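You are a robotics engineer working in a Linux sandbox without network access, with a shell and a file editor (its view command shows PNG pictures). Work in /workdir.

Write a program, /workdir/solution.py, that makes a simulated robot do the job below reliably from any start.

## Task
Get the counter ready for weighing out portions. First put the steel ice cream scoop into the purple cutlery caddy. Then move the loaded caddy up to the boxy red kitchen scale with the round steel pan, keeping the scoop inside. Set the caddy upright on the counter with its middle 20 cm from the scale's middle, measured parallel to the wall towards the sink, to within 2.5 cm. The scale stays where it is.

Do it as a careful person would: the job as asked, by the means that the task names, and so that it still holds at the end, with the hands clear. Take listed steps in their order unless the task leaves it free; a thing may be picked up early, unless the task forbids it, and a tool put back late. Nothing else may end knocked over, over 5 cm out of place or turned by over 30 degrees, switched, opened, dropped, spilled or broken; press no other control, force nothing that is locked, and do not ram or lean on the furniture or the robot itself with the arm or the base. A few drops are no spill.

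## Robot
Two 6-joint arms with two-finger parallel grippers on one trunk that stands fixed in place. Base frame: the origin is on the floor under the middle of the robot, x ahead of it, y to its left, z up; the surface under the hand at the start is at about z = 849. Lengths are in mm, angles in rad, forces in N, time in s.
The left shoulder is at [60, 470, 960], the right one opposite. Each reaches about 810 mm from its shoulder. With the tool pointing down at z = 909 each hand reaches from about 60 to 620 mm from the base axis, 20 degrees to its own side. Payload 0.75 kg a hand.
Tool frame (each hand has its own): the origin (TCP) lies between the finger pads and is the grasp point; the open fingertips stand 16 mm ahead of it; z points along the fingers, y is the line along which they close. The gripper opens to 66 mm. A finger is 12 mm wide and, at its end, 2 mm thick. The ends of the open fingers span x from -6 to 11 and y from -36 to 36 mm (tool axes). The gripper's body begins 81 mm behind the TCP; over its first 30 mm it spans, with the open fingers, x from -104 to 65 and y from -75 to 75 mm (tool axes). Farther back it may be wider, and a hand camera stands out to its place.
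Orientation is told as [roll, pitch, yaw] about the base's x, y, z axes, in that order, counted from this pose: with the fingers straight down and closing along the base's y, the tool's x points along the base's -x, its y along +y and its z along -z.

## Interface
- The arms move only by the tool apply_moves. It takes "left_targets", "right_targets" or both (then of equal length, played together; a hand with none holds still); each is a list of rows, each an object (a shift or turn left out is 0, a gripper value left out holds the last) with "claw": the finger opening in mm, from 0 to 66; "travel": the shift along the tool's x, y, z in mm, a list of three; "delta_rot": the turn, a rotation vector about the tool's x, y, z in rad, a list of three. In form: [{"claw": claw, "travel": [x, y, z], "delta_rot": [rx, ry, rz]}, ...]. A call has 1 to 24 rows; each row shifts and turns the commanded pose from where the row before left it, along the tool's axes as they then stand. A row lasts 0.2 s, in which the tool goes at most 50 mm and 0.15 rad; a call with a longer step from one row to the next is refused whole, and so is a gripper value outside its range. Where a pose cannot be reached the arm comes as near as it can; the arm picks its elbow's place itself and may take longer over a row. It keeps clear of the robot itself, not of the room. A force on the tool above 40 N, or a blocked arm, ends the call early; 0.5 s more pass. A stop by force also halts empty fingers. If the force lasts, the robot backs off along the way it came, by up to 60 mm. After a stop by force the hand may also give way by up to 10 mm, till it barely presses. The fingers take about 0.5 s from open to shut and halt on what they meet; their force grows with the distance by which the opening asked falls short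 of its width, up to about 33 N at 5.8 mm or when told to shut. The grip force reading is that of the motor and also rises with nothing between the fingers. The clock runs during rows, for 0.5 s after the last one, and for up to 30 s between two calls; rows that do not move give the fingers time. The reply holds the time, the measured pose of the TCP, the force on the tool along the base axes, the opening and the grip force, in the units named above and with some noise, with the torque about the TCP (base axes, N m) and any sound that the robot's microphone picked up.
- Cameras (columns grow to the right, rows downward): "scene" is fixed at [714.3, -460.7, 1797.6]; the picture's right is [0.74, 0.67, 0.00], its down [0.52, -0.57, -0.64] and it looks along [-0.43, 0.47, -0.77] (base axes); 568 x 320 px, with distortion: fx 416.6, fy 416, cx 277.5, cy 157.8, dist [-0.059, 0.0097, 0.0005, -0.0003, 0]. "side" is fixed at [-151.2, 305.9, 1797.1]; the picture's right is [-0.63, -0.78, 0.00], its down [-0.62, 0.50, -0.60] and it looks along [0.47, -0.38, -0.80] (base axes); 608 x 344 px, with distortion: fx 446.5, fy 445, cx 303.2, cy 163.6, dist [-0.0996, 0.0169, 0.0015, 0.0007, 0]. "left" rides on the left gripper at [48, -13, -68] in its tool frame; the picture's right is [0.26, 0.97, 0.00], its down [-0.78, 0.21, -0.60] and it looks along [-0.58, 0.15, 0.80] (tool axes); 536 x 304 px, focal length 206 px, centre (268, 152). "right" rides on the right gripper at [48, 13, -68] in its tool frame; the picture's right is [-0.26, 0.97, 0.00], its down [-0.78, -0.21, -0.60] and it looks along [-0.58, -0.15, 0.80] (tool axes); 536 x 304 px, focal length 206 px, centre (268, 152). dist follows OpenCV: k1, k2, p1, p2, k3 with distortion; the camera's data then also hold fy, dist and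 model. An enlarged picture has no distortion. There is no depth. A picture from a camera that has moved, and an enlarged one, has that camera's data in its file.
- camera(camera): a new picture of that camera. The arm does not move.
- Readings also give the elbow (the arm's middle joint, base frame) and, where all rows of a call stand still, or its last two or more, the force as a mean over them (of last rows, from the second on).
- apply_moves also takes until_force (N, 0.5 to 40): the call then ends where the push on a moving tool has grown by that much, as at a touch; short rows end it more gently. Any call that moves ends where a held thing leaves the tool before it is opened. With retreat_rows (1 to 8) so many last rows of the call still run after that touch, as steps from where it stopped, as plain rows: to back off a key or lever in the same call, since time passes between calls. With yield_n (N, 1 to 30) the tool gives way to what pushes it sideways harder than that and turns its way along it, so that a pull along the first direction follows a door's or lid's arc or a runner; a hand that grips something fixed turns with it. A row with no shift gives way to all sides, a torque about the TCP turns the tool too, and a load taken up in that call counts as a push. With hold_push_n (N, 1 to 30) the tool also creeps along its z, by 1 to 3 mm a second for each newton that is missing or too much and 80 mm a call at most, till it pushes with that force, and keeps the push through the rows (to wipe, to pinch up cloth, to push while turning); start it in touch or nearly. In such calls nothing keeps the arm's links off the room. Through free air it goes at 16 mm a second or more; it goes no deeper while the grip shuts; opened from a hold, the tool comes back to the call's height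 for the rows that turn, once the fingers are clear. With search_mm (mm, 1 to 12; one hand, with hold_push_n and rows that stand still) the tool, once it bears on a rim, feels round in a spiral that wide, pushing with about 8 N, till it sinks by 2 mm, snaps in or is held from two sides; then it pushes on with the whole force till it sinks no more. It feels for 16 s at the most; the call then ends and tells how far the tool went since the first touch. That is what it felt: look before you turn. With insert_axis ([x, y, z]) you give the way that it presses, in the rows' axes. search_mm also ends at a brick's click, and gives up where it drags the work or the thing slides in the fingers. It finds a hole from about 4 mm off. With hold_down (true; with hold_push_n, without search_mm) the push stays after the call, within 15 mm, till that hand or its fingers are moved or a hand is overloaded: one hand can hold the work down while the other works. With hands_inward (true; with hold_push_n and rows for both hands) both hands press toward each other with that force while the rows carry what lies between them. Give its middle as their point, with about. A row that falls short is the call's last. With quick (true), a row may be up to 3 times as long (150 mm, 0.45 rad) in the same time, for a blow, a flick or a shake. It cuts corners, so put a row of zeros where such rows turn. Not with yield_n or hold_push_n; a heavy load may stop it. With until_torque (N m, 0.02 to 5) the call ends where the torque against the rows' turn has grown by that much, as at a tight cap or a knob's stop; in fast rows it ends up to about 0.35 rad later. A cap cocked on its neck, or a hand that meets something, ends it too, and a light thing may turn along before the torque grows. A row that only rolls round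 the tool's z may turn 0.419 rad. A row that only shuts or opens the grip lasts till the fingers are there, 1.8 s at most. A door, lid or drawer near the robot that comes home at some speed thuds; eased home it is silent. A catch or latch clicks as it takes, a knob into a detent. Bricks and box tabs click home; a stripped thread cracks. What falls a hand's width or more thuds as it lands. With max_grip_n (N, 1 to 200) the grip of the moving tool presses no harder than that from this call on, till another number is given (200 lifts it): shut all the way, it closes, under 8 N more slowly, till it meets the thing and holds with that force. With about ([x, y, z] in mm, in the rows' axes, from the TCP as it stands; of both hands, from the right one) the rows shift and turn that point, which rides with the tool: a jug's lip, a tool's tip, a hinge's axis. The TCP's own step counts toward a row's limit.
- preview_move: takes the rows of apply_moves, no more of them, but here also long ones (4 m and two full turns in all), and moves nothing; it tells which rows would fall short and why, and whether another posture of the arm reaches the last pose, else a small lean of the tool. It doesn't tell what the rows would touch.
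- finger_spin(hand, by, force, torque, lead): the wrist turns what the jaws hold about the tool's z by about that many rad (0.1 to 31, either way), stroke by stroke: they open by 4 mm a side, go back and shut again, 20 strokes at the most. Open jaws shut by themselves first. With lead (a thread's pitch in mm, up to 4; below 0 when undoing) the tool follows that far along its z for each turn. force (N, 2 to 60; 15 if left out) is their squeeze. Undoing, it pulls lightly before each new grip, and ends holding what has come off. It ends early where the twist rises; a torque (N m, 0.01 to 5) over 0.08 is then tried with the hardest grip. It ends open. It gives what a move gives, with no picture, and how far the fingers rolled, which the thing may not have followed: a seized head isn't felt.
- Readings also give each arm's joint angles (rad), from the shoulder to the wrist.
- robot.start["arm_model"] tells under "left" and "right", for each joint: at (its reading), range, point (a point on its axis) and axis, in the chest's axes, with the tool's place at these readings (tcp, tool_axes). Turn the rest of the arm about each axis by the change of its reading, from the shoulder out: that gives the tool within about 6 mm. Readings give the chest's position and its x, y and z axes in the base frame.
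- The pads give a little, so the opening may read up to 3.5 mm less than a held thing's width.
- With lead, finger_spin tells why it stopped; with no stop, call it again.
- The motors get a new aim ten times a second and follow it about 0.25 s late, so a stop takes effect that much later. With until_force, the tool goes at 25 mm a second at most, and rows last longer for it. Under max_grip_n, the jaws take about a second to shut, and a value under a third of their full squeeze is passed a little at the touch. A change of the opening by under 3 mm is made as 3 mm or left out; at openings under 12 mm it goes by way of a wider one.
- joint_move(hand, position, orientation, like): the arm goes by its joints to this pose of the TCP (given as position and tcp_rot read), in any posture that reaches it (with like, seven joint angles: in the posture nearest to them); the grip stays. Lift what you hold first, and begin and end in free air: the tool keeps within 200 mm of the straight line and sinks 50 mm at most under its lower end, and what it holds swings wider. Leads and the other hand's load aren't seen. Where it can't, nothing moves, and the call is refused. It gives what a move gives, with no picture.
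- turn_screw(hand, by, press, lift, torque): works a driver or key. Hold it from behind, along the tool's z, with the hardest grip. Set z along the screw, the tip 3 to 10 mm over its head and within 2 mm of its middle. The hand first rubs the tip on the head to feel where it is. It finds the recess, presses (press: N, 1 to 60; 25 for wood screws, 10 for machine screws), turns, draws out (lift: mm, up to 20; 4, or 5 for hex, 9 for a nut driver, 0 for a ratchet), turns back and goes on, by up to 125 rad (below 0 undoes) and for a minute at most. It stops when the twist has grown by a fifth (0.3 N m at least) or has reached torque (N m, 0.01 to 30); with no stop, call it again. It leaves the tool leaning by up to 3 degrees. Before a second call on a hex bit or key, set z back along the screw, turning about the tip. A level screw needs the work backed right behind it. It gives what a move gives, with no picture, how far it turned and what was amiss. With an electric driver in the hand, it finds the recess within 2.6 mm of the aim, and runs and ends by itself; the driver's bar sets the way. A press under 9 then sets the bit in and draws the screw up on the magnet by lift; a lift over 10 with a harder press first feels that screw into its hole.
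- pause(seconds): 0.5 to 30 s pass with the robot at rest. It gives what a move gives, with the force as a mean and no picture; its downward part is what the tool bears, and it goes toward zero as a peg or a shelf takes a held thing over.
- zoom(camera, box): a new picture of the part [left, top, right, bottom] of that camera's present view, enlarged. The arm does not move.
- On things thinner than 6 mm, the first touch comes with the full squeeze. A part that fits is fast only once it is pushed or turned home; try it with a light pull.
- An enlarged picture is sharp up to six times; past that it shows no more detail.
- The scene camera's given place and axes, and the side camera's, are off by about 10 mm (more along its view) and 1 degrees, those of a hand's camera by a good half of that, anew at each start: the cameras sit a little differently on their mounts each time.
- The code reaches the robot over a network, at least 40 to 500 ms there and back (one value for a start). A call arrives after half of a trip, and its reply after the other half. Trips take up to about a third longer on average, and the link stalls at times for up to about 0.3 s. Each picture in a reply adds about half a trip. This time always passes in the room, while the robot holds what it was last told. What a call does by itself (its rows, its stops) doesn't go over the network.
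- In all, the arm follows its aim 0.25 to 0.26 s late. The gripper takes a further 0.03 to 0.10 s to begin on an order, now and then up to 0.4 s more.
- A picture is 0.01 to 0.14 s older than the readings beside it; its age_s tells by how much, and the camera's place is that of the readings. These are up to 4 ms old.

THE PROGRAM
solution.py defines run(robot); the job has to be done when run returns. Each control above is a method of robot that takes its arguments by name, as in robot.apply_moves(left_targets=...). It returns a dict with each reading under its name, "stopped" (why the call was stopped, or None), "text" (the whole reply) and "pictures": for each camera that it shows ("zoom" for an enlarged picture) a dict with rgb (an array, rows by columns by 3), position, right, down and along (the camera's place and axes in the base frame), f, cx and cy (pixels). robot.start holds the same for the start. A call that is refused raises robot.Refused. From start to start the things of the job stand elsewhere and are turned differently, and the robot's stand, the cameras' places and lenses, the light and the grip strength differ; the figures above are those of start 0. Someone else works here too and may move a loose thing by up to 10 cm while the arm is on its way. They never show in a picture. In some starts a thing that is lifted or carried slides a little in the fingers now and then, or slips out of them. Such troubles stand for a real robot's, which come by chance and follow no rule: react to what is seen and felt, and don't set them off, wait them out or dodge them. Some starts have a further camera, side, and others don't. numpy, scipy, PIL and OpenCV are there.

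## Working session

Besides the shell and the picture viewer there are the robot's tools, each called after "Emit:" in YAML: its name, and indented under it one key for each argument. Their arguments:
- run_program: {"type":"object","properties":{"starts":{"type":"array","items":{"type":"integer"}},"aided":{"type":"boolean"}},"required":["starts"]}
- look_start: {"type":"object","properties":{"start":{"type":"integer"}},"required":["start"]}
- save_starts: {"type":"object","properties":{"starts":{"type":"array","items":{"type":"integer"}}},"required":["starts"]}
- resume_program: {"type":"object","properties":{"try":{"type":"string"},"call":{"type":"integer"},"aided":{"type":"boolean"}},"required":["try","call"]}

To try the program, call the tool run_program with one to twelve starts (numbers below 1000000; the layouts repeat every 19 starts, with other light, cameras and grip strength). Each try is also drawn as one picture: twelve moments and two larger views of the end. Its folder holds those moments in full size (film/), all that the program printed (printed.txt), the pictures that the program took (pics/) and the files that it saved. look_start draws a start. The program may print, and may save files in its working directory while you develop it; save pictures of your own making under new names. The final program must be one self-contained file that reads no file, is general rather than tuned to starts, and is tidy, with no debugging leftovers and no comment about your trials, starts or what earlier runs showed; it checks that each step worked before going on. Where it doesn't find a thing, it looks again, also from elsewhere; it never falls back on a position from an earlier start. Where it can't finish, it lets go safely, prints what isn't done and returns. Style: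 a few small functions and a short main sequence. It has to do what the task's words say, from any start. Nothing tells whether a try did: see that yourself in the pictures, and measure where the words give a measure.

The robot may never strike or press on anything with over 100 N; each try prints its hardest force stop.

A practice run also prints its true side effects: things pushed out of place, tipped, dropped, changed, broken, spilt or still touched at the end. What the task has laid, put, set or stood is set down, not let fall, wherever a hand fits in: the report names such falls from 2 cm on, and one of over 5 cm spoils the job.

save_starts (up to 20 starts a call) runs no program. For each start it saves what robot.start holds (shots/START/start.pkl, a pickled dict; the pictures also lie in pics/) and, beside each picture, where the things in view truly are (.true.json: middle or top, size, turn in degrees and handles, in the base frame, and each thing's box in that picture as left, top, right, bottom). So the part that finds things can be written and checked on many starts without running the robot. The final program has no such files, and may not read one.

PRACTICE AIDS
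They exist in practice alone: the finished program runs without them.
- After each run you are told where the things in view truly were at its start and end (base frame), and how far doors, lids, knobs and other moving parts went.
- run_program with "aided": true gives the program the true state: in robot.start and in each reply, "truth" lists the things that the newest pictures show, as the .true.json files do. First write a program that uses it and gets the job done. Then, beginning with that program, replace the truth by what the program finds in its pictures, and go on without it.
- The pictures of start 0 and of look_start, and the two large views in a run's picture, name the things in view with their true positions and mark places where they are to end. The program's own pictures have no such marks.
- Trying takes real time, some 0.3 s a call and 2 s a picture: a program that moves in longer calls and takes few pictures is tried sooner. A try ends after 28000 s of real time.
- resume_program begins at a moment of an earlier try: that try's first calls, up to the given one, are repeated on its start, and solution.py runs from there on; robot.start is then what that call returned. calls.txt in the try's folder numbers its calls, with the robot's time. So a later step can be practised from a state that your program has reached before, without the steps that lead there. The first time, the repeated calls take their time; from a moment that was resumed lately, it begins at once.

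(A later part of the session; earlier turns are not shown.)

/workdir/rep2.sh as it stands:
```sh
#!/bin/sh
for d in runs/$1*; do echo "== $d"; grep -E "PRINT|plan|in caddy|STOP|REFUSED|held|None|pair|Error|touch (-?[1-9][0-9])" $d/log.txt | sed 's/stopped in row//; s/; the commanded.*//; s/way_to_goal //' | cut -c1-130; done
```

Emit:
run_program:
  starts: [96,97,98,99,100,101,102,103,104,105,106,107]
  aided: true

```text
start 96: the program ran to its end; ended at 265 s after 172 calls; force stops 0; side effects: none; picture: runs/028_start96/film.png
truly, at the start (base frame, mm): ice cream scoop middle [494.0, 235.0, 862.0], turned -148.0 degrees; purple cutlery caddy middle [525.0, -41.0, 915.0], turned 0.0 degrees; scale pan middle [467.0, -425.0, 1047.0], slid to -0.0 (shut -2.0, open 16.0)
truly, at the end (base frame, mm): ice cream scoop middle [456.0, -220.0, 931.0], turned -30.0 degrees; purple cutlery caddy middle [468.0, -228.0, 915.0], turned 2.0 degrees; scale pan middle [467.0, -425.0, 1047.0], slid to -0.0 (shut -2.0, open 16.0); dial scale middle [467.0, -429.0, 934.0], turned 0.0 degrees; drainer cover middle [539.0, 578.0, 1071.0], turned to -0.0 degrees (shut 0.0, open 112.0); blue dish cloth middle [589.0, 568.0, 1112.0], its own corners [[459.0, 428.0, 1038.0], [745.0, 428.0, 1127.0], [745.0, 705.0, 1125.0], [460.0, 704.0, 1042.0]], 86% lying open
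truly, parts that move: scale pan slides from -2 (shut) to 16 (open) mm: -0 at the start, -0 to -0 on the way, -0 at the end; drainer cover turns from 0 (shut) to 112 (open) degrees: -0 at the start, -0 to -0 on the way, -0 at the end; scale needle turns from 0 (shut) to 350 (open) degrees: 0 at the start, 0 to 0 on the way, 0 at the end

start 97: the program ran to its end; ended at 530 s after 279 calls; force stops 0; side effects: none; picture: runs/028_start97/film.png
truly, at the start (base frame, mm): ice cream scoop middle [566.0, 213.0, 862.0], turned -79.0 degrees; purple cutlery caddy middle [555.0, -14.0, 915.0], turned 0.0 degrees
truly, at the end (base frame, mm): ice cream scoop middle [650.0, 184.0, 862.0], turned -103.0 degrees; purple cutlery caddy middle [555.0, -14.0, 915.0], turned 0.0 degrees; drainer cover middle [589.0, 528.0, 1071.0], turned to -0.0 degrees (shut 0.0, open 112.0); scale pan middle [572.0, -577.0, 1047.0], slid to -0.0 (shut -2.0, open 16.0); blue dish cloth middle [639.0, 518.0, 1112.0], its own corners [[509.0, 378.0, 1038.0], [795.0, 378.0, 1127.0], [795.0, 655.0, 1125.0], [510.0, 654.0, 1042.0]], 86% lying open
truly, parts that move: scale pan slides from -2 (shut) to 16 (open) mm: -0 at the start, -0 to -0 on the way, -0 at the end; drainer cover turns from 0 (shut) to 112 (open) degrees: -0 at the start, -0 to -0 on the way, -0 at the end

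start 98: the program ran to its end; ended at 210 s after 136 calls; force stops 0; side effects: none; picture: runs/028_start98/film.png
truly, at the start (base frame, mm): ice cream scoop middle [307.0, 122.0, 862.0], turned 117.0 degrees; purple cutlery caddy middle [556.0, -76.0, 915.0], turned 0.0 degrees; drainer cover middle [539.0, 478.0, 1071.0], turned to -0.0 degrees (shut 0.0, open 112.0); blue dish cloth middle [589.0, 468.0, 1112.0], its own corners [[459.0, 328.0, 1038.0], [745.0, 328.0, 1127.0], [745.0, 605.0, 1125.0], [460.0, 604.0, 1042.0]], 86% lying open; scale pan middle [517.0, -414.0, 1047.0], slid to -0.0 (shut -2.0, open 16.0); dial scale middle [517.0, -418.0, 934.0], turned 0.0 degrees; covered dish drainer middle [638.0, 478.0, 990.0], turned 0.0 degrees
truly, at the end (base frame, mm): ice cream scoop middle [512.0, -204.0, 925.0], turned -20.0 degrees; purple cutlery caddy middle [515.0, -210.0, 915.0], turned 5.0 degrees; tiled counter top [540.0, -600.0, 850.0], turned 0.0 degrees; scale pan middle [517.0, -414.0, 1047.0], slid to -0.0 (shut -2.0, open 16.0); drainer cover middle [539.0, 478.0, 1071.0], turned to -0.0 degrees (shut 0.0, open 112.0); blue dish cloth middle [589.0, 468.0, 1112.0], its own corners [[459.0, 328.0, 1038.0], [745.0, 328.0, 1127.0], [745.0, 605.0, 1125.0], [460.0, 604.0, 1042.0]], 86% lying open; dial scale middle [517.0, -418.0, 934.0], turned 0.0 degrees
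truly, parts that move: drainer cover turns from 0 (shut) to 112 (open) degrees: -0 at the start, -0 to -0 on the way, -0 at the end; scale pan slides from -2 (shut) to 16 (open) mm: -0 at the start, -0 to -0 on the way, -0 at the end; scale needle turns from 0 (shut) to 350 (open) degrees: 0 at the start, 0 to 0 on the way, 0 at the end

start 99: the program ran to its end; ended at 387 s after 246 calls; force stops 0; side effects: none; picture: runs/028_start99/film.png
truly, at the start (base frame, mm): ice cream scoop middle [619.0, 123.0, 862.0], turned 145.0 degrees; purple cutlery caddy middle [598.0, -142.0, 915.0], turned 0.0 degrees; tiled counter top [640.0, -600.0, 850.0], turned 0.0 degrees; scale pan middle [542.0, -442.0, 1047.0], slid to -0.0 (shut -2.0, open 16.0)
truly, at the end (base frame, mm): ice cream scoop middle [547.0, -232.0, 926.0], turned -39.0 degrees; purple cutlery caddy middle [545.0, -241.0, 915.0], turned -18.0 degrees; tiled counter top [640.0, -600.0, 850.0], turned 0.0 degrees; scale pan middle [542.0, -442.0, 1047.0], slid to -0.0 (shut -2.0, open 16.0); dial scale middle [542.0, -446.0, 934.0], turned 0.0 degrees; drainer cover middle [639.0, 478.0, 1071.0], turned to -0.0 degrees (shut 0.0, open 112.0)
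truly, parts that move: scale pan slides from -2 (shut) to 16 (open) mm: -0 at the start, -0 to -0 on the way, -0 at the end; drainer cover turns from 0 (shut) to 112 (open) degrees: -0 at the start, -0 to -0 on the way, -0 at the end

start 100: the program ran to its end; ended at 383 s after 212 calls; force stops 0; side effects: none; picture: runs/028_start100/film.png
truly, at the start (base frame, mm): ice cream scoop middle [481.0, 103.0, 862.0], turned 134.0 degrees; purple cutlery caddy middle [533.0, -169.0, 915.0], turned 0.0 degrees; drainer cover middle [639.0, 528.0, 1071.0], turned to -0.0 degrees (shut 0.0, open 112.0); blue dish cloth middle [689.0, 518.0, 1112.0], its own corners [[559.0, 378.0, 1038.0], [845.0, 378.0, 1127.0], [845.0, 655.0, 1125.0], [560.0, 654.0, 1042.0]], 86% lying open; scale pan middle [645.0, -337.0, 1047.0], slid to -0.0 (shut -2.0, open 16.0)
truly, at the end (base frame, mm): ice cream scoop middle [646.0, -148.0, 925.0], turned -177.0 degrees; purple cutlery caddy middle [639.0, -136.0, 915.0], turned 21.0 degrees; tiled counter top [640.0, -550.0, 850.0], turned 0.0 degrees; scale pan middle [645.0, -337.0, 1047.0], slid to -0.0 (shut -2.0, open 16.0); drainer cover middle [639.0, 528.0, 1071.0], turned to -0.0 degrees (shut 0.0, open 112.0)
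truly, parts that move: drainer cover turns from 0 (shut) to 112 (open) degrees: -0 at the start, -0 to -0 on the way, -0 at the end; scale pan slides from -2 (shut) to 16 (open) mm: -0 at the start, -0 to -0 on the way, -0 at the end

start 101: the program ran to its end; ended at 252 s after 173 calls; force stops 0; side effects: none; picture: runs/028_start101/film.png
truly, at the start (base frame, mm): ice cream scoop middle [413.0, 169.0, 862.0], turned 83.0 degrees; purple cutlery caddy middle [552.0, 62.0, 915.0], turned 0.0 degrees; tiled counter top [590.0, -550.0, 850.0], turned 0.0 degrees; scale pan middle [471.0, -333.0, 1047.0], slid to -0.0 (shut -2.0, open 16.0); dial scale middle [471.0, -337.0, 934.0], turned 0.0 degrees
truly, at the end (base frame, mm): ice cream scoop middle [484.0, -117.0, 925.0], turned 153.0 degrees; purple cutlery caddy middle [472.0, -127.0, 915.0], turned -42.0 degrees; tiled counter top [590.0, -550.0, 850.0], turned 0.0 degrees; scale pan middle [471.0, -333.0, 1047.0], slid to -0.0 (shut -2.0, open 16.0); dial scale middle [471.0, -337.0, 934.0], turned 0.0 degrees; drainer cover middle [589.0, 528.0, 1071.0], turned to -0.0 degrees (shut 0.0, open 112.0); blue dish cloth middle [639.0, 518.0, 1112.0], its own corners [[509.0, 378.0, 1038.0], [795.0, 378.0, 1127.0], [795.0, 655.0, 1125.0], [510.0, 654.0, 1042.0]], 86% lying open
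truly, parts that move: scale pan slides from -2 (shut) to 16 (open) mm: -0 at the start, -0 to -0 on the way, -0 at the end; drainer cover turns from 0 (shut) to 112 (open) degrees: -0 at the start, -0 to -0 on the way, -0 at the end; scale needle turns from 0 (shut) to 350 (open) degrees: 0 at the start, 0 to 0 on the way, 0 at the end

start 102: the program ran to its end; ended at 280 s after 184 calls; force stops 0; side effects: none; picture: runs/028_start102/film.png
truly, at the start (base frame, mm): ice cream scoop middle [481.0, 211.0, 862.0], turned 112.0 degrees; purple cutlery caddy middle [428.0, -43.0, 915.0], turned 0.0 degrees; scale pan middle [621.0, -339.0, 1047.0], slid to -0.0 (shut -2.0, open 16.0)
truly, at the end (base frame, mm): ice cream scoop middle [620.0, -127.0, 924.0], turned -50.0 degrees; purple cutlery caddy middle [619.0, -129.0, 915.0], turned -21.0 degrees; tiled counter top [590.0, -550.0, 850.0], turned 0.0 degrees; drainer cover middle [589.0, 528.0, 1071.0], turned to -0.0 degrees (shut 0.0, open 112.0); scale pan middle [621.0, -339.0, 1047.0], slid to -0.0 (shut -2.0, open 16.0); blue dish cloth middle [639.0, 518.0, 1112.0], its own corners [[509.0, 378.0, 1038.0], [795.0, 378.0, 1127.0], [795.0, 655.0, 1125.0], [510.0, 654.0, 1042.0]], 86% lying open
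truly, parts that move: scale pan slides from -2 (shut) to 16 (open) mm: -0 at the start, -0 to -0 on the way, -0 at the end; drainer cover turns from 0 (shut) to 112 (open) degrees: -0 at the start, -0 to -0 on the way, -0 at the end

start 103: the program ran to its end; ended at 238 s after 153 calls; force stops 0; side effects: none; picture: runs/028_start103/film.png
truly, at the start (base frame, mm): ice cream scoop middle [575.0, 197.0, 862.0], turned -117.0 degrees; purple cutlery caddy middle [551.0, -187.0, 915.0], turned 0.0 degrees; drainer cover middle [639.0, 528.0, 1071.0], turned to -0.0 degrees (shut 0.0, open 112.0); blue dish cloth middle [689.0, 518.0, 1112.0], its own corners [[559.0, 378.0, 1038.0], [845.0, 378.0, 1127.0], [845.0, 655.0, 1125.0], [560.0, 654.0, 1042.0]], 86% lying open; scale pan middle [572.0, -486.0, 1047.0], slid to -0.0 (shut -2.0, open 16.0)
truly, at the end (base frame, mm): ice cream scoop middle [570.0, -269.0, 927.0], turned -15.0 degrees; purple cutlery caddy middle [571.0, -284.0, 915.0], turned 0.0 degrees; scale pan middle [572.0, -486.0, 1047.0], slid to -0.0 (shut -2.0, open 16.0); dial scale middle [572.0, -490.0, 934.0], turned 0.0 degrees; drainer cover middle [639.0, 528.0, 1071.0], turned to -0.0 degrees (shut 0.0, open 112.0)
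truly, parts that move: drainer cover turns from 0 (shut) to 112 (open) degrees: -0 at the start, -0 to -0 on the way, -0 at the end; scale pan slides from -2 (shut) to 16 (open) mm: -0 at the start, -0 to -0 on the way, -0 at the end

start 104: the program ran to its end; ended at 240 s after 162 calls; force stops 0; side effects: none; picture: runs/028_start104/film.png
truly, at the start (base frame, mm): ice cream scoop middle [399.0, 144.0, 862.0], turned -11.0 degrees; purple cutlery caddy middle [309.0, -53.0, 915.0], turned 0.0 degrees; drainer cover middle [539.0, 528.0, 1071.0], turned to -0.0 degrees (shut 0.0, open 112.0); blue dish cloth middle [589.0, 518.0, 1112.0], its own corners [[459.0, 378.0, 1038.0], [745.0, 378.0, 1127.0], [745.0, 655.0, 1125.0], [460.0, 654.0, 1042.0]], 86% lying open; scale pan middle [491.0, -520.0, 1047.0], slid to -0.0 (shut -2.0, open 16.0); covered dish drainer middle [638.0, 528.0, 990.0], turned 0.0 degrees
truly, at the end (base frame, mm): ice cream scoop middle [502.0, -312.0, 925.0], turned 149.0 degrees; purple cutlery caddy middle [495.0, -311.0, 915.0], turned 1.0 degrees; scale pan middle [491.0, -520.0, 1047.0], slid to -0.0 (shut -2.0, open 16.0); drainer cover middle [539.0, 528.0, 1071.0], turned to -0.0 degrees (shut 0.0, open 112.0); blue dish cloth middle [589.0, 518.0, 1112.0], its own corners [[459.0, 378.0, 1038.0], [745.0, 378.0, 1127.0], [745.0, 655.0, 1125.0], [460.0, 654.0, 1042.0]], 86% lying open; dial scale middle [491.0, -524.0, 934.0], turned 0.0 degrees
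truly, parts that move: drainer cover turns from 0 (shut) to 112 (open) degrees: -0 at the start, -0 to -0 on the way, -0 at the end; scale pan slides from -2 (shut) to 16 (open) mm: -0 at the start, -0 to -0 on the way, -0 at the end

start 105: the program ran to its end; ended at 241 s after 154 calls; force stops 0; side effects: none; picture: runs/028_start105/film.png
truly, at the start (base frame, mm): ice cream scoop middle [539.0, 79.0, 862.0], turned -179.0 degrees; purple cutlery caddy middle [348.0, -92.0, 915.0], turned 0.0 degrees; drainer cover middle [539.0, 478.0, 1071.0], turned to -0.0 degrees (shut 0.0, open 112.0); blue dish cloth middle [589.0, 468.0, 1112.0], its own corners [[459.0, 328.0, 1038.0], [745.0, 328.0, 1127.0], [745.0, 605.0, 1125.0], [460.0, 604.0, 1042.0]], 86% lying open; scale pan middle [536.0, -508.0, 1047.0], slid to -0.0 (shut -2.0, open 16.0); covered dish drainer middle [638.0, 478.0, 990.0], turned 0.0 degrees
truly, at the end (base frame, mm): ice cream scoop middle [540.0, -294.0, 925.0], turned 160.0 degrees; purple cutlery caddy middle [537.0, -298.0, 915.0], turned -3.0 degrees; drainer cover middle [539.0, 478.0, 1071.0], turned to -0.0 degrees (shut 0.0, open 112.0); scale pan middle [536.0, -508.0, 1047.0], slid to -0.0 (shut -2.0, open 16.0); blue dish cloth middle [589.0, 468.0, 1112.0], its own corners [[459.0, 328.0, 1038.0], [745.0, 328.0, 1127.0], [745.0, 605.0, 1125.0], [460.0, 604.0, 1042.0]], 86% lying open; dial scale middle [536.0, -512.0, 934.0], turned 0.0 degrees
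truly, parts that move: drainer cover turns from 0 (shut) to 112 (open) degrees: -0 at the start, -0 to -0 on the way, -0 at the end; scale pan slides from -2 (shut) to 16 (open) mm: -0 at the start, -0 to -0 on the way, -0 at the end; scale needle turns from 0 (shut) to 350 (open) degrees: 0 at the start, 0 to 0 on the way, 0 at the end

start 106: the program ran to its end; ended at 208 s after 132 calls; force stops 0; side effects: none; picture: runs/028_start106/film.png
truly, at the start (base frame, mm): ice cream scoop middle [497.0, 236.0, 862.0], turned -39.0 degrees; purple cutlery caddy middle [419.0, -120.0, 915.0], turned 0.0 degrees; tiled counter top [590.0, -550.0, 850.0], turned 0.0 degrees; drainer cover middle [589.0, 528.0, 1071.0], turned to -0.0 degrees (shut 0.0, open 112.0); blue dish cloth middle [639.0, 518.0, 1112.0], its own corners [[509.0, 378.0, 1038.0], [795.0, 378.0, 1127.0], [795.0, 655.0, 1125.0], [510.0, 654.0, 1042.0]], 86% lying open
truly, at the end (base frame, mm): ice cream scoop middle [643.0, -142.0, 923.0], turned -49.0 degrees; purple cutlery caddy middle [642.0, -145.0, 915.0], turned -21.0 degrees; tiled counter top [590.0, -550.0, 850.0], turned 0.0 degrees; drainer cover middle [589.0, 528.0, 1071.0], turned to -0.0 degrees (shut 0.0, open 112.0); scale pan middle [639.0, -350.0, 1047.0], slid to -0.0 (shut -2.0, open 16.0); blue dish cloth middle [639.0, 518.0, 1112.0], its own corners [[509.0, 378.0, 1038.0], [795.0, 378.0, 1127.0], [795.0, 655.0, 1125.0], [510.0, 654.0, 1042.0]], 86% lying open
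truly, parts that move: drainer cover turns from 0 (shut) to 112 (open) degrees: -0 at the start, -0 to -0 on the way, -0 at the end; scale pan slides from -2 (shut) to 16 (open) mm: -0 at the start, -0 to -0 on the way, -0 at the end

start 107: the program ran to its end; ended at 294 s after 177 calls; force stops 0; side effects: none; picture: runs/028_start107/film.png
truly, at the start (base frame, mm): ice cream scoop middle [552.0, 139.0, 862.0], turned -43.0 degrees; purple cutlery caddy middle [432.0, -76.0, 915.0], turned 0.0 degrees; tiled counter top [640.0, -550.0, 850.0], turned 0.0 degrees; drainer cover middle [639.0, 528.0, 1071.0], turned to -0.0 degrees (shut 0.0, open 112.0); blue dish cloth middle [689.0, 518.0, 1112.0], its own corners [[559.0, 378.0, 1038.0], [845.0, 378.0, 1127.0], [845.0, 655.0, 1125.0], [560.0, 654.0, 1042.0]], 86% lying open; scale pan middle [533.0, -511.0, 1047.0], slid to -0.0 (shut -2.0, open 16.0)
truly, at the end (base frame, mm): ice cream scoop middle [531.0, -310.0, 924.0], turned -22.0 degrees; purple cutlery caddy middle [532.0, -314.0, 915.0], turned 3.0 degrees; tiled counter top [640.0, -550.0, 850.0], turned 0.0 degrees; scale pan middle [533.0, -511.0, 1047.0], slid to -0.0 (shut -2.0, open 16.0); dial scale middle [533.0, -515.0, 934.0], turned 0.0 degrees; drainer cover middle [639.0, 528.0, 1071.0], turned to -0.0 degrees (shut 0.0, open 112.0)
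truly, parts that move: drainer cover turns from 0 (shut) to 112 (open) degrees: -0 at the start, -0 to -0 on the way, -0 at the end; scale pan slides from -2 (shut) to 16 (open) mm: -0 at the start, -0 to -0 on the way, -0 at the end
```

```bash
cd /workdir && head -30 runs/028_start97/log.txt | cut -c1-140; echo ...; grep PRINT runs/028_start97/log.txt | cut -d' ' -f2- | sort | uniq -c
```

```text
11 survey edge 312.0 ('caddy',('e',[1,6,0])) ('cloth',('e',[8,3,0])) ('scale',('e',[9,8,0]))
16 look scale right scale (('e',[9,-1,-2]),'sh0.63 c13')
21 look caddy left caddy (('e',[4,-7,-1]),'sh0.98 c6')
24 over scoop left scoop 0.60 ('e',[13,-11,1])
27 look scoop left scoop 0.65 ('e',[7,-1,1])
plan left [-20,0,6] [0,0.17,-0.98] x [-1,0,0] [[502,0.9],[219.2,0.3]]
31 pick_scoop left scoop 0.69 ('e',[5,-10,1])
33 pick_scoop l claw 56 w56.0 [566,231,917] lag-4 S[650,184,862] y-103 t1 C[555,-14,915] y0 t0
37 pick_scoop touch 3
38 pick_scoop l claw 0 w0.0 [565,231,870] lag-4 S[650,184,862] y-103 t1 C[555,-14,915] y0 t0
38 PRINT Trying again: the fingers didn't close on the scoop's handle
39 let_go l claw 0 w0.0 [565,231,870] lag-4 S[650,184,862] y-103 t1 C[555,-14,915] y0 t0
48 look caddy right caddy (('e',[0,10,1]),'sh0.98 c6')
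53 look scoop left scoop 0.62 ('e',[7,4,1])
53 PRINT Trying again: the scoop can't be brought to the caddy from where it lies
58 look caddy right caddy (('e',[-1,10,0]),'sh0.98 c6')
63 look scoop left scoop 0.64 ('e',[9,2,1])
63 PRINT Trying again: the scoop can't be brought to the caddy from where it lies
66 look caddy left caddy (('e',[3,-7,0]),'sh0.98 c8')
69 look scoop left scoop 0.66 ('e',[17,-8,1])
69 PRINT Trying again: the scoop can't be brought to the caddy from where it lies
74 look caddy right caddy (('e',[-1,10,1]),'sh0.98 c5')
79 look scoop left scoop 0.66 ('e',[9,0,1])
79 PRINT Trying again: the scoop can't be brought to the caddy from where it lies
82 look caddy left caddy (('e',[3,-8,0]),'sh0.98 c6')
85 look scoop left scoop 0.64 ('e',[9,2,1])
85 PRINT Trying again: the scoop can't be brought to the caddy from where it lies
90 look caddy right caddy (('e',[-1,11,1]),'sh0.98 c5')
95 look scoop left scoop 0.65 ('e',[9,0,1])
95 PRINT Trying again: the scoop can't be brought to the caddy from where it lies
...
      1 PRINT Not done: the scoop wasn't seen in the caddy,and the caddy wasn't set by the scale.
      1 PRINT Trying again: the fingers didn't close on the scoop's handle
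     29 PRINT Trying again: the scoop can't be brought to the caddy from where it lies
```

```bash
cd /workdir && grep -H "PRINT Trying" runs/028*/log.txt | grep -v start97 | sed 's/runs.028_start//; s/.log.txt//; s/PRINT Trying again: //; s/stopped in row//; s/; the commanded.*//' | cut -c1-90
```

```text
100:82 the scoop's bowl doesn't show in the hand
102:76 the fingers didn't close on the scoop's handle
104:38 the fingers didn't close on the scoop's handle
107:45 the scoop's bowl doesn't show in the hand
99:40  4 (left hand): the held thing left the tool
99:109  6 (right hand): the held thing left the tool
99:138  4 (right hand): the held thing left the tool
```

```bash
cd /workdir && ls && wc -l final.py && cat p4_plan.py
```

```text
calib.py
data.py
dev.py
dev_aided.py
dump.py
e1.py
ed.py
exp1.py
final.py
held.pkl
lib0.py
log.txt
logs.py
main0.py
main_aided.py
mk.sh
mont.py
old
p1_geom.py
p2_hand.py
p3_see.py
p3b_find.py
p4_plan.py
p5_job.py
pics
probe.py
rep.sh
rep2.sh
runs
see0.py
shots
show.py
solution.py
start0
t1.py
t10.py
t11.py
t12.py
t13.py
t14.py
t15.py
t16.py
t17.py
t18.py
t19.py
t2.py
t20.py
t21.py
t22.py
t23.py
t24.py
t25.py
t26.py
t27.py
t28.py
t29.py
t3.py
t30.py
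t31.py
t32.py
t33.py
t34.py
t35.py
t36.py
t37.py
t38.py
t39.py
t4.py
t40.py
t41.py
t42.py
t43.py
t44.py
t45.py
t46.py
t47.py
t5.py
t6.py
t7.py
t8.py
t9.py
v
viz.py
1159 final.py


# ---------------------------------------------------------------- planning

ENOUGH = 40.0   # a margin above this makes a plan no better
LEAST = 8.0     # a plan needs this margin


def scoop_grips(along, leans, rolls, flips, best_lean=0):
    """Tool poses in the scoop's frame that take it by the handle, and a cost for each."""
    x, lean, roll, flip = grid(along, np.radians(leans), np.radians(rolls), flips)
    grips = frame(x, roll=roll) @ frame(pitch=lean) @ frame(yaw=flip) @ DOWN
    grips[:, 2, 3] = COUNTER_Z - AXIS_Z - moved(grips, FINGER_ENDS)[..., 2].min(1)
    return grips, 15 * np.abs(lean - np.radians(best_lean)) + 80 * np.maximum(np.abs(lean) - 0.7, 0) + 230 * roll ** 2


def pick_margin(cell, hand, tools):
    """The margin for coming straight down on the scoop at these tool poses."""
    solids = cell.solids()
    above = hand.margin(np.stack([raised(tools, 70), backed(tools, 70, 1.2)]), solids, fingers(OPEN)).min(0)
    beside = clearance(moved(tools, fingers(OPEN)[:, :3]), fingers(OPEN)[:, 3], solids[1:])
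    return np.min([hand.margin(tools, solids), above, beside], 0)


def ways_in(cell, hand, grips):
    """For each grip, ways of the scoop into the caddy, bowl first: tool poses above, halfway and
    at the bottom, and a merit for each way. Best is a handle that leans into a corner on the sink's
    side, where it leaves the other walls free to grip. A caddy that juts out over the counter's edge
    would tip under a handle that falls that way, or a bowl that presses there."""
    caddy = cell.places["caddy"]
    juts = caddy[0] < cell.edge + 45
    lean, corner, spin = grid(np.radians([-22, -11, 11, 22]), [-0.5, 0.5], np.radians(np.arange(0, 360, 15)))
    upended = frame(pitch=np.pi / 2 - lean, yaw=corner) @ frame(roll=spin) @ frame(-BOWL_X)
    stages = ((0, RIM_Z + BOWL_R + 25), (15, RIM_Z - 40), (60, COUNTER_Z + BOWL_R + 4))
    ways = np.stack([standing(caddy) @ frame(shift * lean * (not juts), z=z) @ upended for shift, z in stages], 1)
    tools = ways[None] @ grips[:, None, None]
    margin = hand.margin(tools, cell.solids(), fingers(30) - [0, 0, 0, 18]).min(2)
    to_bowl = ways[:, 0, :3, 0]
    cost = 60 * (np.radians(22) - np.abs(lean)) + 15 * (to_bowl[:, 1] > 0) + 600 * juts * (to_bowl[:, 0] > 0)
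    return tools, np.where(margin > LEAST, np.minimum(margin, ENOUGH) - cost, -np.inf)


def free_spots(cell):
    """Poses in which the scoop could be laid on the counter."""
    middle = cell.places["caddy"][1]
    last = cell.places["cloth"][1] - 270 if "cloth" in cell.places else middle + 240   # short of the drain board
    x, y, yaw = grid(np.arange(70, 330, 30), np.arange(middle - 240, last, 30), np.radians(np.arange(0, 360, 20)))
    spots = frame(cell.edge + x, y, AXIS_Z, yaw=yaw)
    body = moved(spots, SCOOP_BODY[:, :3])
    free = clearance(body, SCOOP_BODY[:, 3], cell.solids()[1:]) > 35
    return spots[free & (body[..., 0].min(1) > cell.edge + 45)]


def loading_merits(cell, spots, grips):
    """For each hand, spot and grip: how well a scoop that lies there could be taken and put into the caddy."""
    merit = np.full((len(cell.hands), len(spots), len(grips)), -np.inf)
    for hand, table in zip(cell.hands, merit):
        way_in = ways_in(cell, hand, grips)[1].max(1)
        ok = way_in > -np.inf
        tools = spots[:, None] @ grips[ok]
        margin = pick_margin(cell, hand, tools)
        worth = np.minimum(margin, way_in[ok] + 10) + 0.2 * way_in[ok] - hand.doubt(tools)
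        table[:, ok] = np.where(margin > LEAST, worth, -np.inf)
    return merit


def relays(cell, scoop, spots, onward):
    """(merit, hand, grip, spot) for ways to lay the scoop at another spot, given each spot's onward merit."""
    bonus = 0.2 * onward - np.linalg.norm(spots[:, :3, 3] - scoop[:3, 3], axis=1) / 60 - 22
    bonus -= 0.25 * np.maximum(cell.edge + 100 - moved(spots, SCOOP_BODY[:, :3])[..., 0].min(1), 0)
    leans = [-50, -40, -30, -15, 0, 15, 30, 40, 50]
    grips, awkward = scoop_grips([-62, -45, -20, 0, 15], leans, [-18, -10, 0, 10, 18], [0, np.pi])
    awkward += np.interp(grips[:, 0, 3], [-62, -45, -20, 15], [15, 0, 0, 18])
    for hand in cell.hands:
        cost = awkward + hand.doubt(scoop @ grips)
        here = np.minimum(pick_margin(cell, hand, scoop @ grips), ENOUGH)
        for k in np.argsort(np.where(here > LEAST, cost - here, np.inf))[:24]:
            margin = np.minimum(pick_margin(cell, hand, spots @ grips[k]), here[k])
            merit = np.where(margin > LEAST, np.minimum(margin - cost[k], onward) + bonus, -np.inf)
            yield merit.max(), hand, grips[k], spots[merit.argmax()]


def plan_scoop(cell):
    """(hand, grip, spot): spot is None if this grip puts the scoop in, else where to lay it for a better one."""
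    scoop = standing(cell.places["scoop"], AXIS_Z)
    spots = np.concatenate([scoop[None], free_spots(cell)])
    grips, cost = scoop_grips([-62], [-40, -30, -20], [-10, 0, 10], [0], -30)   # the camera then sees bowl and caddy
    merits = loading_merits(cell, spots, grips) - cost
    plans = [(merit.max(), hand, grips[merit.argmax()], None) for hand, merit in zip(cell.hands, merits[:, 0])]
    onward = merits.max((0, 2))
    good = np.argsort(-onward)[:400]
    merit, *plan = max(chain(plans, relays(cell, scoop, spots[good], onward[good])), key=lambda plan: plan[0])
    if merit == -np.inf:
        raise Mishap("the scoop can't be brought to the caddy from where it lies")
    return plan


def caddy_grips():
    """Tool poses in the caddy's frame that pinch a wall: as the fingers come down, and once the caddy
    has turned into line with them; and a cost for each."""
    yaw, shift, depth, lean, twist, flip = grid(
        np.arange(4) * np.pi / 2, np.arange(-30, 31, 10), [14, 24],
        np.radians(np.arange(-50, 51, 10)), np.radians([-16, 0, 16]), [0, np.pi])
    short = np.abs(np.sin(yaw)) > 0.5
    length, across = np.where(short, CADDY_HALF[::-1, None], CADDY_HALF[:, None])
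    opened, shut = (frame(yaw=yaw) @ frame(shift, across, RIM_Z - depth, pitch=lean, yaw=angle) @ frame(yaw=flip) @ DOWN
                    for angle in (twist, 0))
    # The leaning inner finger must come out over the next wall.
    fits = length - shift * np.sign(lean) > (depth + 17) * np.tan(np.abs(lean) + 0.28) + 10
    fits &= np.abs(shift) < length - 25
    cost = 12 * np.abs(lean) + 0.35 * np.abs(shift) + 10 * short + 50 * np.abs(twist) - 0.9 * depth
    return opened[fits], shut[fits], cost[fits]


def carry_path(start, end, count):
    """Poses of the caddy on a straight way, just above the counter, from one place to another."""
    x, y, yaw = np.moveaxis(np.linspace(start, end, count), -1, 0)
    twist = (yaw[-1] - yaw[0] + np.pi) % (2 * np.pi) - np.pi
    return frame(x, y, 22.0, yaw=np.linspace(yaw[0], yaw[0] + twist, count))


def plan_caddy(cell, shift):
    """(hand, opened grip, shut grip, end): the end place is shifted that far, or by as much of it as one
    grip allows, or else drawn nearer for a better grip; and it may be turned."""
    caddy = cell.places["caddy"]
    opened, shut, awkward = caddy_grips()
    tools, inner = standing(caddy) @ opened, fingers(PINCH)
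    starts = place_of(tools @ np.linalg.inv(shut))
    descent = np.stack([backed(tools, height) for height in (0, 25, 50)])
    handle = clearance(moved(descent, inner[:, :3]), inner[:, 3], cell.handle_solids()).min(0)
    others = cell.solids(without="caddy")
    body = np.vstack([CADDY_BODY, np.r_[cell.handle[-1], 13]])
    for way in (shift, 0.75 * shift, 0.5 * shift, 0.25 * shift, [-90, 0], [-50, 30]):
        best, plan = -np.inf, None
        for hand in cell.hands:
            here = hand.margin(np.stack([tools, backed(tools)]), cell.solids()).min(0)
            here = np.minimum(here, 1.5 * handle + 8)
            ok, cost = np.flatnonzero(here > LEAST), awkward + hand.doubt(tools)
            for yaw in np.radians([0, -20, 20, -45, 45, -70, 70, -90, 90]) if len(ok) else ():
                end = caddy + np.r_[way, yaw]
                path, there = carry_path(starts[ok], end, 7), standing(end) @ shut[ok]
                margin = hand.margin(np.concatenate([path @ shut[ok], [there, backed(there)]]), others).min(0)
                passing = clearance(moved(path, body[:, :3]), body[:, 3], others).min(0) + 10
                margin = np.min([margin, here[ok], passing], 0)
                merit = np.where(margin > LEAST, np.minimum(margin, ENOUGH) - cost[ok] - 15 * abs(yaw), -np.inf)
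                if merit.max() > best:
                    k = ok[merit.argmax()]
                    best, plan = merit.max(), (hand, opened[k], shut[k], end)
        if plan:
            return plan
    raise Mishap("the caddy can't be taken where it stands")


def view_poses(cell, hand, names, steepness):
    """Tool poses from which the hand's camera may look at these things, and a merit for each:
    best are safe and near ones that show them whole, looking down at about that angle."""
    things = [moved(standing(cell.places[name]), OUTLINES[name]) for name in names]
    middle = np.mean([thing.mean(0) for thing in things], 0)
    bearing = np.arctan2(*(middle - hand.shoulder)[1::-1])
    yaw, tilt, distance, ahead = grid(bearing + np.radians(np.arange(-75, 76, 15)), np.radians(np.arange(-10, 61, 10)),
                                      np.arange(280, 740, 40), [0.2, 0.3, 0.45, 0.6, 0.75])
    tools = frame(pitch=-tilt, yaw=yaw) @ DOWN
    sight = (tools @ frame(pitch=-ahead) @ frame(roll=hand.mount[1, 3] / 90))[:, :3, 2]   # through the fingers' gap
    eyes = middle - distance[:, None] * sight
    tools[:, :3, 3] = eyes - tools[:, :3, :3] @ hand.mount[:3, 3]
    clear = cv2.erode(clear_view(hand.side, hand.lens["rgb"].shape).astype(np.uint8), np.ones((25, 25)))
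    seen = sample(clear, project(dict(hand.lens, pose=tools @ hand.mount), np.vstack(things))).mean(1)
    t = np.linspace(0.15, 1, 10)[:, None]
    in_sight = np.min([clearance((1 - t) * thing.mean(0) + t * eyes[:, None], 0, cell.solids(name)[1:])
                       for name, thing in zip(names, things)], 0)
    margin = hand.margin(tools, cell.solids(), hand.front)
    merit = 0.5 * np.minimum(margin, 50) + 200 * seen + 1.5 * np.minimum(in_sight, 55) - distance / 8
    if "scale" in names:   # its pan hides it from above
        x, y, z = (eyes - things[names.index("scale")].mean(0)).T
        merit -= 250 * np.maximum(np.arctan2(z, np.hypot(x, y)) - 0.87, 0)
    return tools, np.where(margin > 22, merit - 50 * np.abs(np.arcsin(-sight[:, 2]) - steepness), -np.inf)
```

```bash
cd /workdir && cat p5_job.py
```

```text
# ---------------------------------------------------------------- the counter

class Cell:
    """The two hands and what is known of the counter."""

    def __init__(self, robot):
        self.robot = robot
        self.hands = [Hand(robot, "left"), Hand(robot, "right")]
        self.places = {}
        self.edge = None      # x of the counter's front edge
        self.filled = False   # whether the scoop may be in the caddy: it was taken there, or isn't on the counter
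        self.handle = None    # points of the scoop's handle in the caddy's frame, when last seen there

    def other(self, hand):
        return self.hands[hand is self.hands[0]]

    def handle_solids(self):
        points = [] if self.handle is None else moved(standing(self.places["caddy"]), self.handle)
        return [solid((x, y, 0), 13, 13, z - 13, z + 13, 13) for x, y, z in points]

    def solids(self, without=None):
        """What the arms have to keep clear of; the counter comes first."""
        solids = [solid((0, 0, 0), 2000, 2000, 0, COUNTER_Z - 15), solid((-100, 0, 0), 290, 600, 0, 915)]
        if self.edge is not None:
            solids.append(solid((self.edge + COUNTER_DEPTH + 200, 0, 0), 200, 2000, 0, 2000))
        if "cloth" in self.places:
            drainer = self.places["cloth"] * [1, 1, 0] + [45, 10, 0]
            solids += [solid(drainer, 195, 192, 0, 1045, 30), solid(drainer + [25, 0, 0], 170, 192, 0, 1135, 30)]
        if "scale" in self.places and without != "scale":
            scale = self.places["scale"]
            solids += [solid(scale, 80, 80, 0, 1020, 10), solid(scale, 102, 102, 1025, 1062, 102)]
        if "caddy" in self.places and without != "caddy":
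            top = RIM_Z + 45 * (self.filled and self.handle is None)
            solids += [solid(self.places["caddy"], *(CADDY_HALF + 1.5), 0, top, 8)] + self.handle_solids()[-1:]
        return solids

    def is_free(self, xs, ys):
        """Which points of this grid are open counter."""
        points = np.stack(np.broadcast_arrays(xs[:, None], ys, AXIS_Z), -1)
        return (xs[:, None] > self.edge + 6) & (clearance(points[..., None, :], 0, self.solids()[1:]) > -25)

    def go(self, hand, tool):
        """Take the hand to that pose, clear of the things and of the other arm."""
        hand.rise_clear(self.solids()[1:])
        other = self.other(hand)
        elbow, wrist, pose = other.links(other.joints(other.pose())[0])
        tip = pose[:3, 3]
        parts = ((elbow, 50), ((elbow + wrist) / 2, 60), (wrist, 60), ((wrist + tip) / 2, 95), (tip, 45))
        hand.swing(tool, self.solids() + [solid((x, y, 0), r, r, z - r, z + r, r) for (x, y, z), r in parts], self.edge)

    def park(self, hand, inward=0.7, tilt=0.55):
        """Hold the hand high and near its shoulder, turned inward and tilted forward by these angles."""
        side = -np.sign(hand.shoulder[1])
        pose = frame(*(hand.shoulder + [190, side * 120 * inward, 235]), pitch=-tilt, yaw=side * inward) @ DOWN
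        if np.linalg.norm(hand.aim - raised(pose, SAG)) > 2:
            self.go(hand, pose)

    def overviews(self, hands):
        """Pictures of the counter from one place after another."""
        for view in ((0.7, 0.55), None, (0.0, 0.85), (0.0, 0.4), (0.6, 0.2), (1.1, 0.6)):
            for hand in hands if view else ():
                self.park(self.other(hand))
                self.park(hand, *view)
                yield hand.picture()
            for camera in () if view else sorted(set(self.robot.start["pictures"]) - {"left", "right"}):
                for hand in self.hands:
                    self.park(hand)
                yield prepared(self.robot.camera(camera=camera)["pictures"][camera], camera)

    def close_views(self, names, hands, steepness, count):
        """That many pictures of these things, each from the best new place."""
        options = [(hand, *view_poses(self, hand, names, steepness)) for hand in hands]
        for _ in range(count):
            for hand, tools, merit in options:
                merit[np.linalg.norm((tools - hand.pose())[:, :3, 3], axis=1) < 70] -= 100
            hand, tools, merit = max(options, key=lambda option: option[2].max())
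            if merit.max() > -np.inf:
                self.park(self.other(hand))
                self.go(hand, tools[merit.argmax()])
                yield hand.picture()


def spot(cell, pic, name, close):
    """The thing's place if the picture shows it well enough, else None."""
    if name != "scoop":
        seen = find_box(pic, name)
        return seen.place if seen and seen.share > 0.6 and seen.cost < 45 else None
    if close:
        score, place = find_scoop(pic, cell.is_free, cell.places["scoop"], (200, 200, np.pi), 2)
    else:
        score, place = find_scoop(pic, cell.is_free, (cell.edge + 240, -60, 0), (240, 440, np.pi), 3)
    return place if score > (0.47 if close else 0.33) else None


def survey(cell):
    """Find the counter's edge and, each from its best picture, the things that stand on it."""
    edges, best = [], dict.fromkeys(HULLS, 0.0)
    for pic in cell.overviews(cell.hands):
        edges += filter(None, [find_edge(pic)])
        for name in HULLS:
            seen = find_box(pic, name)
            worth = min(seen.share, 1) - seen.cost / 100 - 0.3 * (pic["camera"] not in ("left", "right")) if seen else 0
            if worth > best[name]:
                best[name], cell.places[name] = worth, seen.place
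        if len(edges) >= 3 and min(best.values()) > 0.2 and best["cloth"] > 0.7:
            break
    if not (edges and best["caddy"] and best["scale"]):
        raise Mishap("the counter's edge, the caddy or the scale wasn't found")
    cell.edge = np.median(edges)
    if best["cloth"]:   # the drainer under it stands no farther back than against the wall
        cell.places["cloth"][0] = min(cell.places["cloth"][0], cell.edge + COUNTER_DEPTH - 195)


def locate(cell, name, hands):
    """Look closely at the thing, where it was last or else wherever it seems to be; returns the picture."""
    known = dict(cell.places)
    for place in chain([known.get(name)], (spot(cell, pic, name, False) for pic in cell.overviews(hands))):
        if place is not None:
            cell.places[name] = place
            for pic in cell.close_views([name], hands, 0.8 if name == "scale" else 1.25, 1):
                place = spot(cell, pic, name, True)
                if place is not None:
                    cell.places[name] = place
                    return pic
            cell.places = dict(known)
    raise Mishap("the %s wasn't found" % name)


def scoop_is_in_caddy(cell):
    """Find the caddy and, if the scoop may be in it, see from two sides or more how its handle leans."""
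    cell.handle = None
    first = locate(cell, "caddy", cell.hands)
    handles, scores = leaning_handles(), []
    for pic in chain([first], cell.close_views(["caddy"], cell.hands, 1.0, 3)) if cell.filled else ():
        seen = find_box(pic, "caddy", cell.places["caddy"])
        scores += [handle_scores(pic, moved(standing(seen.place), handles))] if seen else []
        if len(scores) > 1:
            best_two = np.sort(scores, 0)[-2:].mean(0)
            if best_two.max() > 0.55 - 0.05 * len(scores):
                cell.handle = handles[best_two.argmax()]
                return True
    return False


def way_to_goal(cell):
    """The shift that the caddy still needs, from two pictures that show it together with the scale and agree."""
    names, shifts = ["caddy", "scale"], []
    nearest = min(cell.hands, key=lambda hand: abs(hand.shoulder[1] - cell.places["scale"][1]))
    for pic in cell.close_views(names, [nearest], 0.85, 4):
        seen = [find_box(pic, name) for name in names]
        if not all(s and s.share > 0.6 for s in seen):
            continue
        outlines = {name: s.outline for name, s in zip(names, seen)}
        cost, (caddy, scale), _ = fit_boxes(pic, outlines, [s.place for s in seen], [200, 200, 0.5])
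        if cost < 48:
            cell.places["scale"] = scale
            shift = (scale - caddy)[:2] + GOAL_OFFSET
            for earlier in shifts:
                if np.linalg.norm(shift - earlier) < 12:
                    return (shift + earlier) / 2
            shifts.append(shift)
    if shifts:
        return np.median(shifts, axis=0)
    locate(cell, "scale", cell.hands)
    return (cell.places["scale"] - cell.places["caddy"])[:2] + GOAL_OFFSET


# ---------------------------------------------------------------- the job

def pick_scoop(cell, hand, grip):
    """Take the scoop by its handle and lift it."""
    scoop = standing(cell.places["scoop"], AXIS_Z)
    cell.park(cell.other(hand))
    cell.go(hand, backed(scoop @ grip, 70, 1.2))
    hand.settle(backed(scoop @ grip, 70, 1.2), 6)
    score, place = find_scoop(hand.picture(), cell.is_free, cell.places["scoop"], (32, 32, 0.16), 1.5, 0.5)
    if score < 0.49:
        raise Mishap("the scoop no longer lies where it was seen")
    scoop = scoop @ frame(y=(np.linalg.inv(scoop) @ standing(place, AXIS_Z) @ grip - grip)[1, 3])
    hand.settle(raised(scoop @ grip, 45), 8)
    hand.claw(56)
    if hand.touch_down(scoop @ grip) > 16:
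        raise Mishap("the fingers didn't get down to the scoop")
    hand.claw(0)
    if not THIN < hand.width() < 33:
        raise Mishap("the fingers didn't close on the scoop's handle")
    swung = [frame(grip[0, 3], pitch=angle) @ frame(-grip[0, 3]) for angle in (0, 0.25, 0.5)]
    hand.front = np.vstack([fingers(30)] + [carried(SCOOP_BODY, np.linalg.inv(pose) @ grip) for pose in swung])
    hand.origin = scoop @ grip
    hand.settle(raised(hand.origin, 70), 15)


def lay_scoop(cell, hand, tool):
    """Lay the held scoop on the counter, with the tool at that pose."""
    cell.go(hand, raised(tool, 70))
    hand.settle(raised(tool, 50), 8)
    hand.touch_down(tool)
    hand.release(50)


def sight_caddy(cell, hand, pic, least_area):
    """Correct the caddy's place by what the holding hand sees; if that is too little, the other hand looks first."""
    seen = find_box(pic, "caddy", cell.places["caddy"])
    if not (seen and seen.cost < 40 and hull_area(seen.outline) > least_area):
        hand.nudge(hand.lifted(hand.pose(), 25))
        locate(cell, "caddy", [cell.other(hand)])
        cell.park(cell.other(hand))
        seen = find_box(pic, "caddy", cell.places["caddy"])
    if seen and seen.cost < 40:
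        cell.places["caddy"] = seen.place


def aim_scoop(cell, hand, grip):
    """Bring the bowl over the middle of the caddy, going by what the hand sees; returns the way in."""
    held, above = grip, hand.pose()
    for looks in range(7):
        (ways,), (merit,) = ways_in(cell, hand, held[None])
        if merit.max() == -np.inf:
            raise Mishap("the scoop can't be put into the caddy with this grip")
        turning = np.linalg.norm((ways[:, 0] - above)[:, :3, :3], axis=(1, 2))
        best = (merit - 60 * looks * turning).argmax()
        above, caddy = ways[best, 0], cell.places["caddy"]
        poses = np.linalg.inv(standing(caddy)) @ np.stack([hand.pose(), above]) @ np.linalg.inv(held)
        (now,), (wanted,) = moved(poses, SCOOP_BODY[-1:, :3])
        if not looks or turning[best] > 0.3 or np.linalg.norm(now - wanted) > 45:
            cell.go(hand, hand.lifted(above, 20))
        elif np.linalg.norm((now - wanted) * [0.6, 1, 0]) < 6 + looks:
            return ways[best]
        hand.settle(above)
        pic = hand.picture()
        score, held = find_held_scoop(pic, hand.pose(), grip)
        if score < 0.24:
            raise Mishap("the scoop's bowl doesn't show in the hand")
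        hand.front = np.vstack([fingers(30), carried(SCOOP_BODY, held)])
        sight_caddy(cell, hand, without_scoop(pic, hand.pose() @ np.linalg.inv(held)), 80 if looks else 330)
        if looks > 1:   # the joints' play makes full corrections overshoot
            cell.places["caddy"][:2] = (cell.places["caddy"][:2] + caddy[:2]) / 2
    raise Mishap("the scoop couldn't be brought over the caddy")


def insert_scoop(cell, hand, grip):
    """Lower the scoop till its bowl stands on the caddy's floor, and let go."""
    above, halfway, bottom = aim_scoop(cell, hand, grip)
    try:
        hand.nudge(raised(above, -20))
        hand.nudge(halfway)
        if hand.touch_down(bottom) > 35:
            raise Mishap("the scoop didn't go down into the caddy")
    except Mishap:
        hand.settle(above, 10)
        raise
    hand.claw(45)
    hand.front, hand.origin = fingers(OPEN), None
    clear = raised(hand.pose(), 20)
    hand.settle(clear, 8)
    hand.settle(raised(clear, 15) @ frame(z=-60), 12)
    hand.claw(OPEN)


def fetch_scoop(cell):
    """Put the scoop into the caddy, or first lay it where it can be gripped for that."""
    try:
        locate(cell, "scoop", cell.hands)
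    except Mishap:
        cell.filled = True
        raise
    cell.filled = False
    hand, grip, spot = plan_scoop(cell)
    with hand.attempt(standing(cell.places["scoop"], AXIS_Z) @ grip):
        pick_scoop(cell, hand, grip)
        if spot is not None:
            lay_scoop(cell, hand, spot @ grip)
            cell.places["scoop"] = place_of(spot)
            return
        try:
            insert_scoop(cell, hand, grip)
        finally:
            cell.filled = True   # even a scoop that slipped may have landed in it


def pinch_caddy(cell, hand, grip):
    """Pinch a wall of the caddy; returns where the caddy stood, as seen from just above."""
    before = cell.places["caddy"]
    cell.park(cell.other(hand))
    cell.go(hand, backed(standing(before) @ grip))
    hand.settle(backed(standing(before) @ grip), 6)
    seen = find_box(hand.picture(), "caddy", before)
    if not seen or seen.cost > 35 or np.linalg.norm((seen.place - before) * [1, 1, 200]) > 40:
        raise Mishap("the caddy no longer stands where it was seen")
    hand.claw(PINCH)
    for height in (45, 20, 0):
        hand.settle(backed(standing(seen.place) @ grip, height), 5)
        if hand.pose()[2, 3] > grip[2, 3] + height + 10:
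            raise Mishap("the fingers didn't get down over the caddy's wall")
    hand.claw(0)
    if not EMPTY < hand.width() < THIN:
        raise Mishap("the fingers didn't close on the caddy's wall")
    return seen.place


def move_caddy(cell, shift):
    """Take the caddy by a wall, carry it by shift and set it down."""
    hand, opened, shut, end = plan_caddy(cell, shift)
    before = cell.places["caddy"]
    with hand.attempt(standing(before) @ opened):
        place = pinch_caddy(cell, hand, opened)
        start, end = place_of(standing(place) @ opened @ np.linalg.inv(shut)), end + (place - before) * [1, 1, 0]
        for pose in carry_path(start, end, int(np.linalg.norm((end - start)[:2]) / 50) + 3):
            hand.settle(pose @ shut, 7)
            cell.places["caddy"] = place_of(pose)
        hand.settle(pose @ shut, 3)
        hand.touch_down(standing(end) @ shut, ())
        hand.release(36)


def let_go(cell):
    """After a mishap: put down what a hand still holds, open it and lift it clear."""
    for hand in cell.hands:
        if hand.width() > THIN and hand.origin is not None:
            lay_scoop(cell, hand, hand.origin)
        elif EMPTY < hand.width() < THIN:
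            hand.touch_down(raised(hand.pose(), -20), ())
        if hand.width() < OPEN - 4:
            hand.release(max(36, hand.width() + 6) if hand.width() > EMPTY else 0)


def next_step(cell):
    """See how things stand and do what is due; returns whether the job is seen to be done."""
    let_go(cell)
    if cell.edge is None:
        survey(cell)
        locate(cell, "scale", cell.hands)
    if not scoop_is_in_caddy(cell):
        fetch_scoop(cell)
        return False
    shift = way_to_goal(cell)
    if np.linalg.norm(shift) > NEAR_ENOUGH:
        move_caddy(cell, shift)
        return False
    return True


def run(robot):
    cell, done = Cell(robot), False
    for _ in range(MOST_STEPS):
        try:
            done = next_step(cell)
        except (Mishap, robot.Refused) as trouble:
            print("Trying again:", trouble)
        if done:
            break
    with suppress(Mishap, robot.Refused):
        let_go(cell)
        for hand in cell.hands:
            cell.park(hand)
    if done:
        print("Done: the scoop is in the caddy, and the caddy stands by the scale.")
    elif cell.handle is None:
        print("Not done: the scoop wasn't seen in the caddy, and the caddy wasn't set by the scale.")
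    else:
        print("Not done: the loaded caddy isn't known to stand at its place by the scale.")
```

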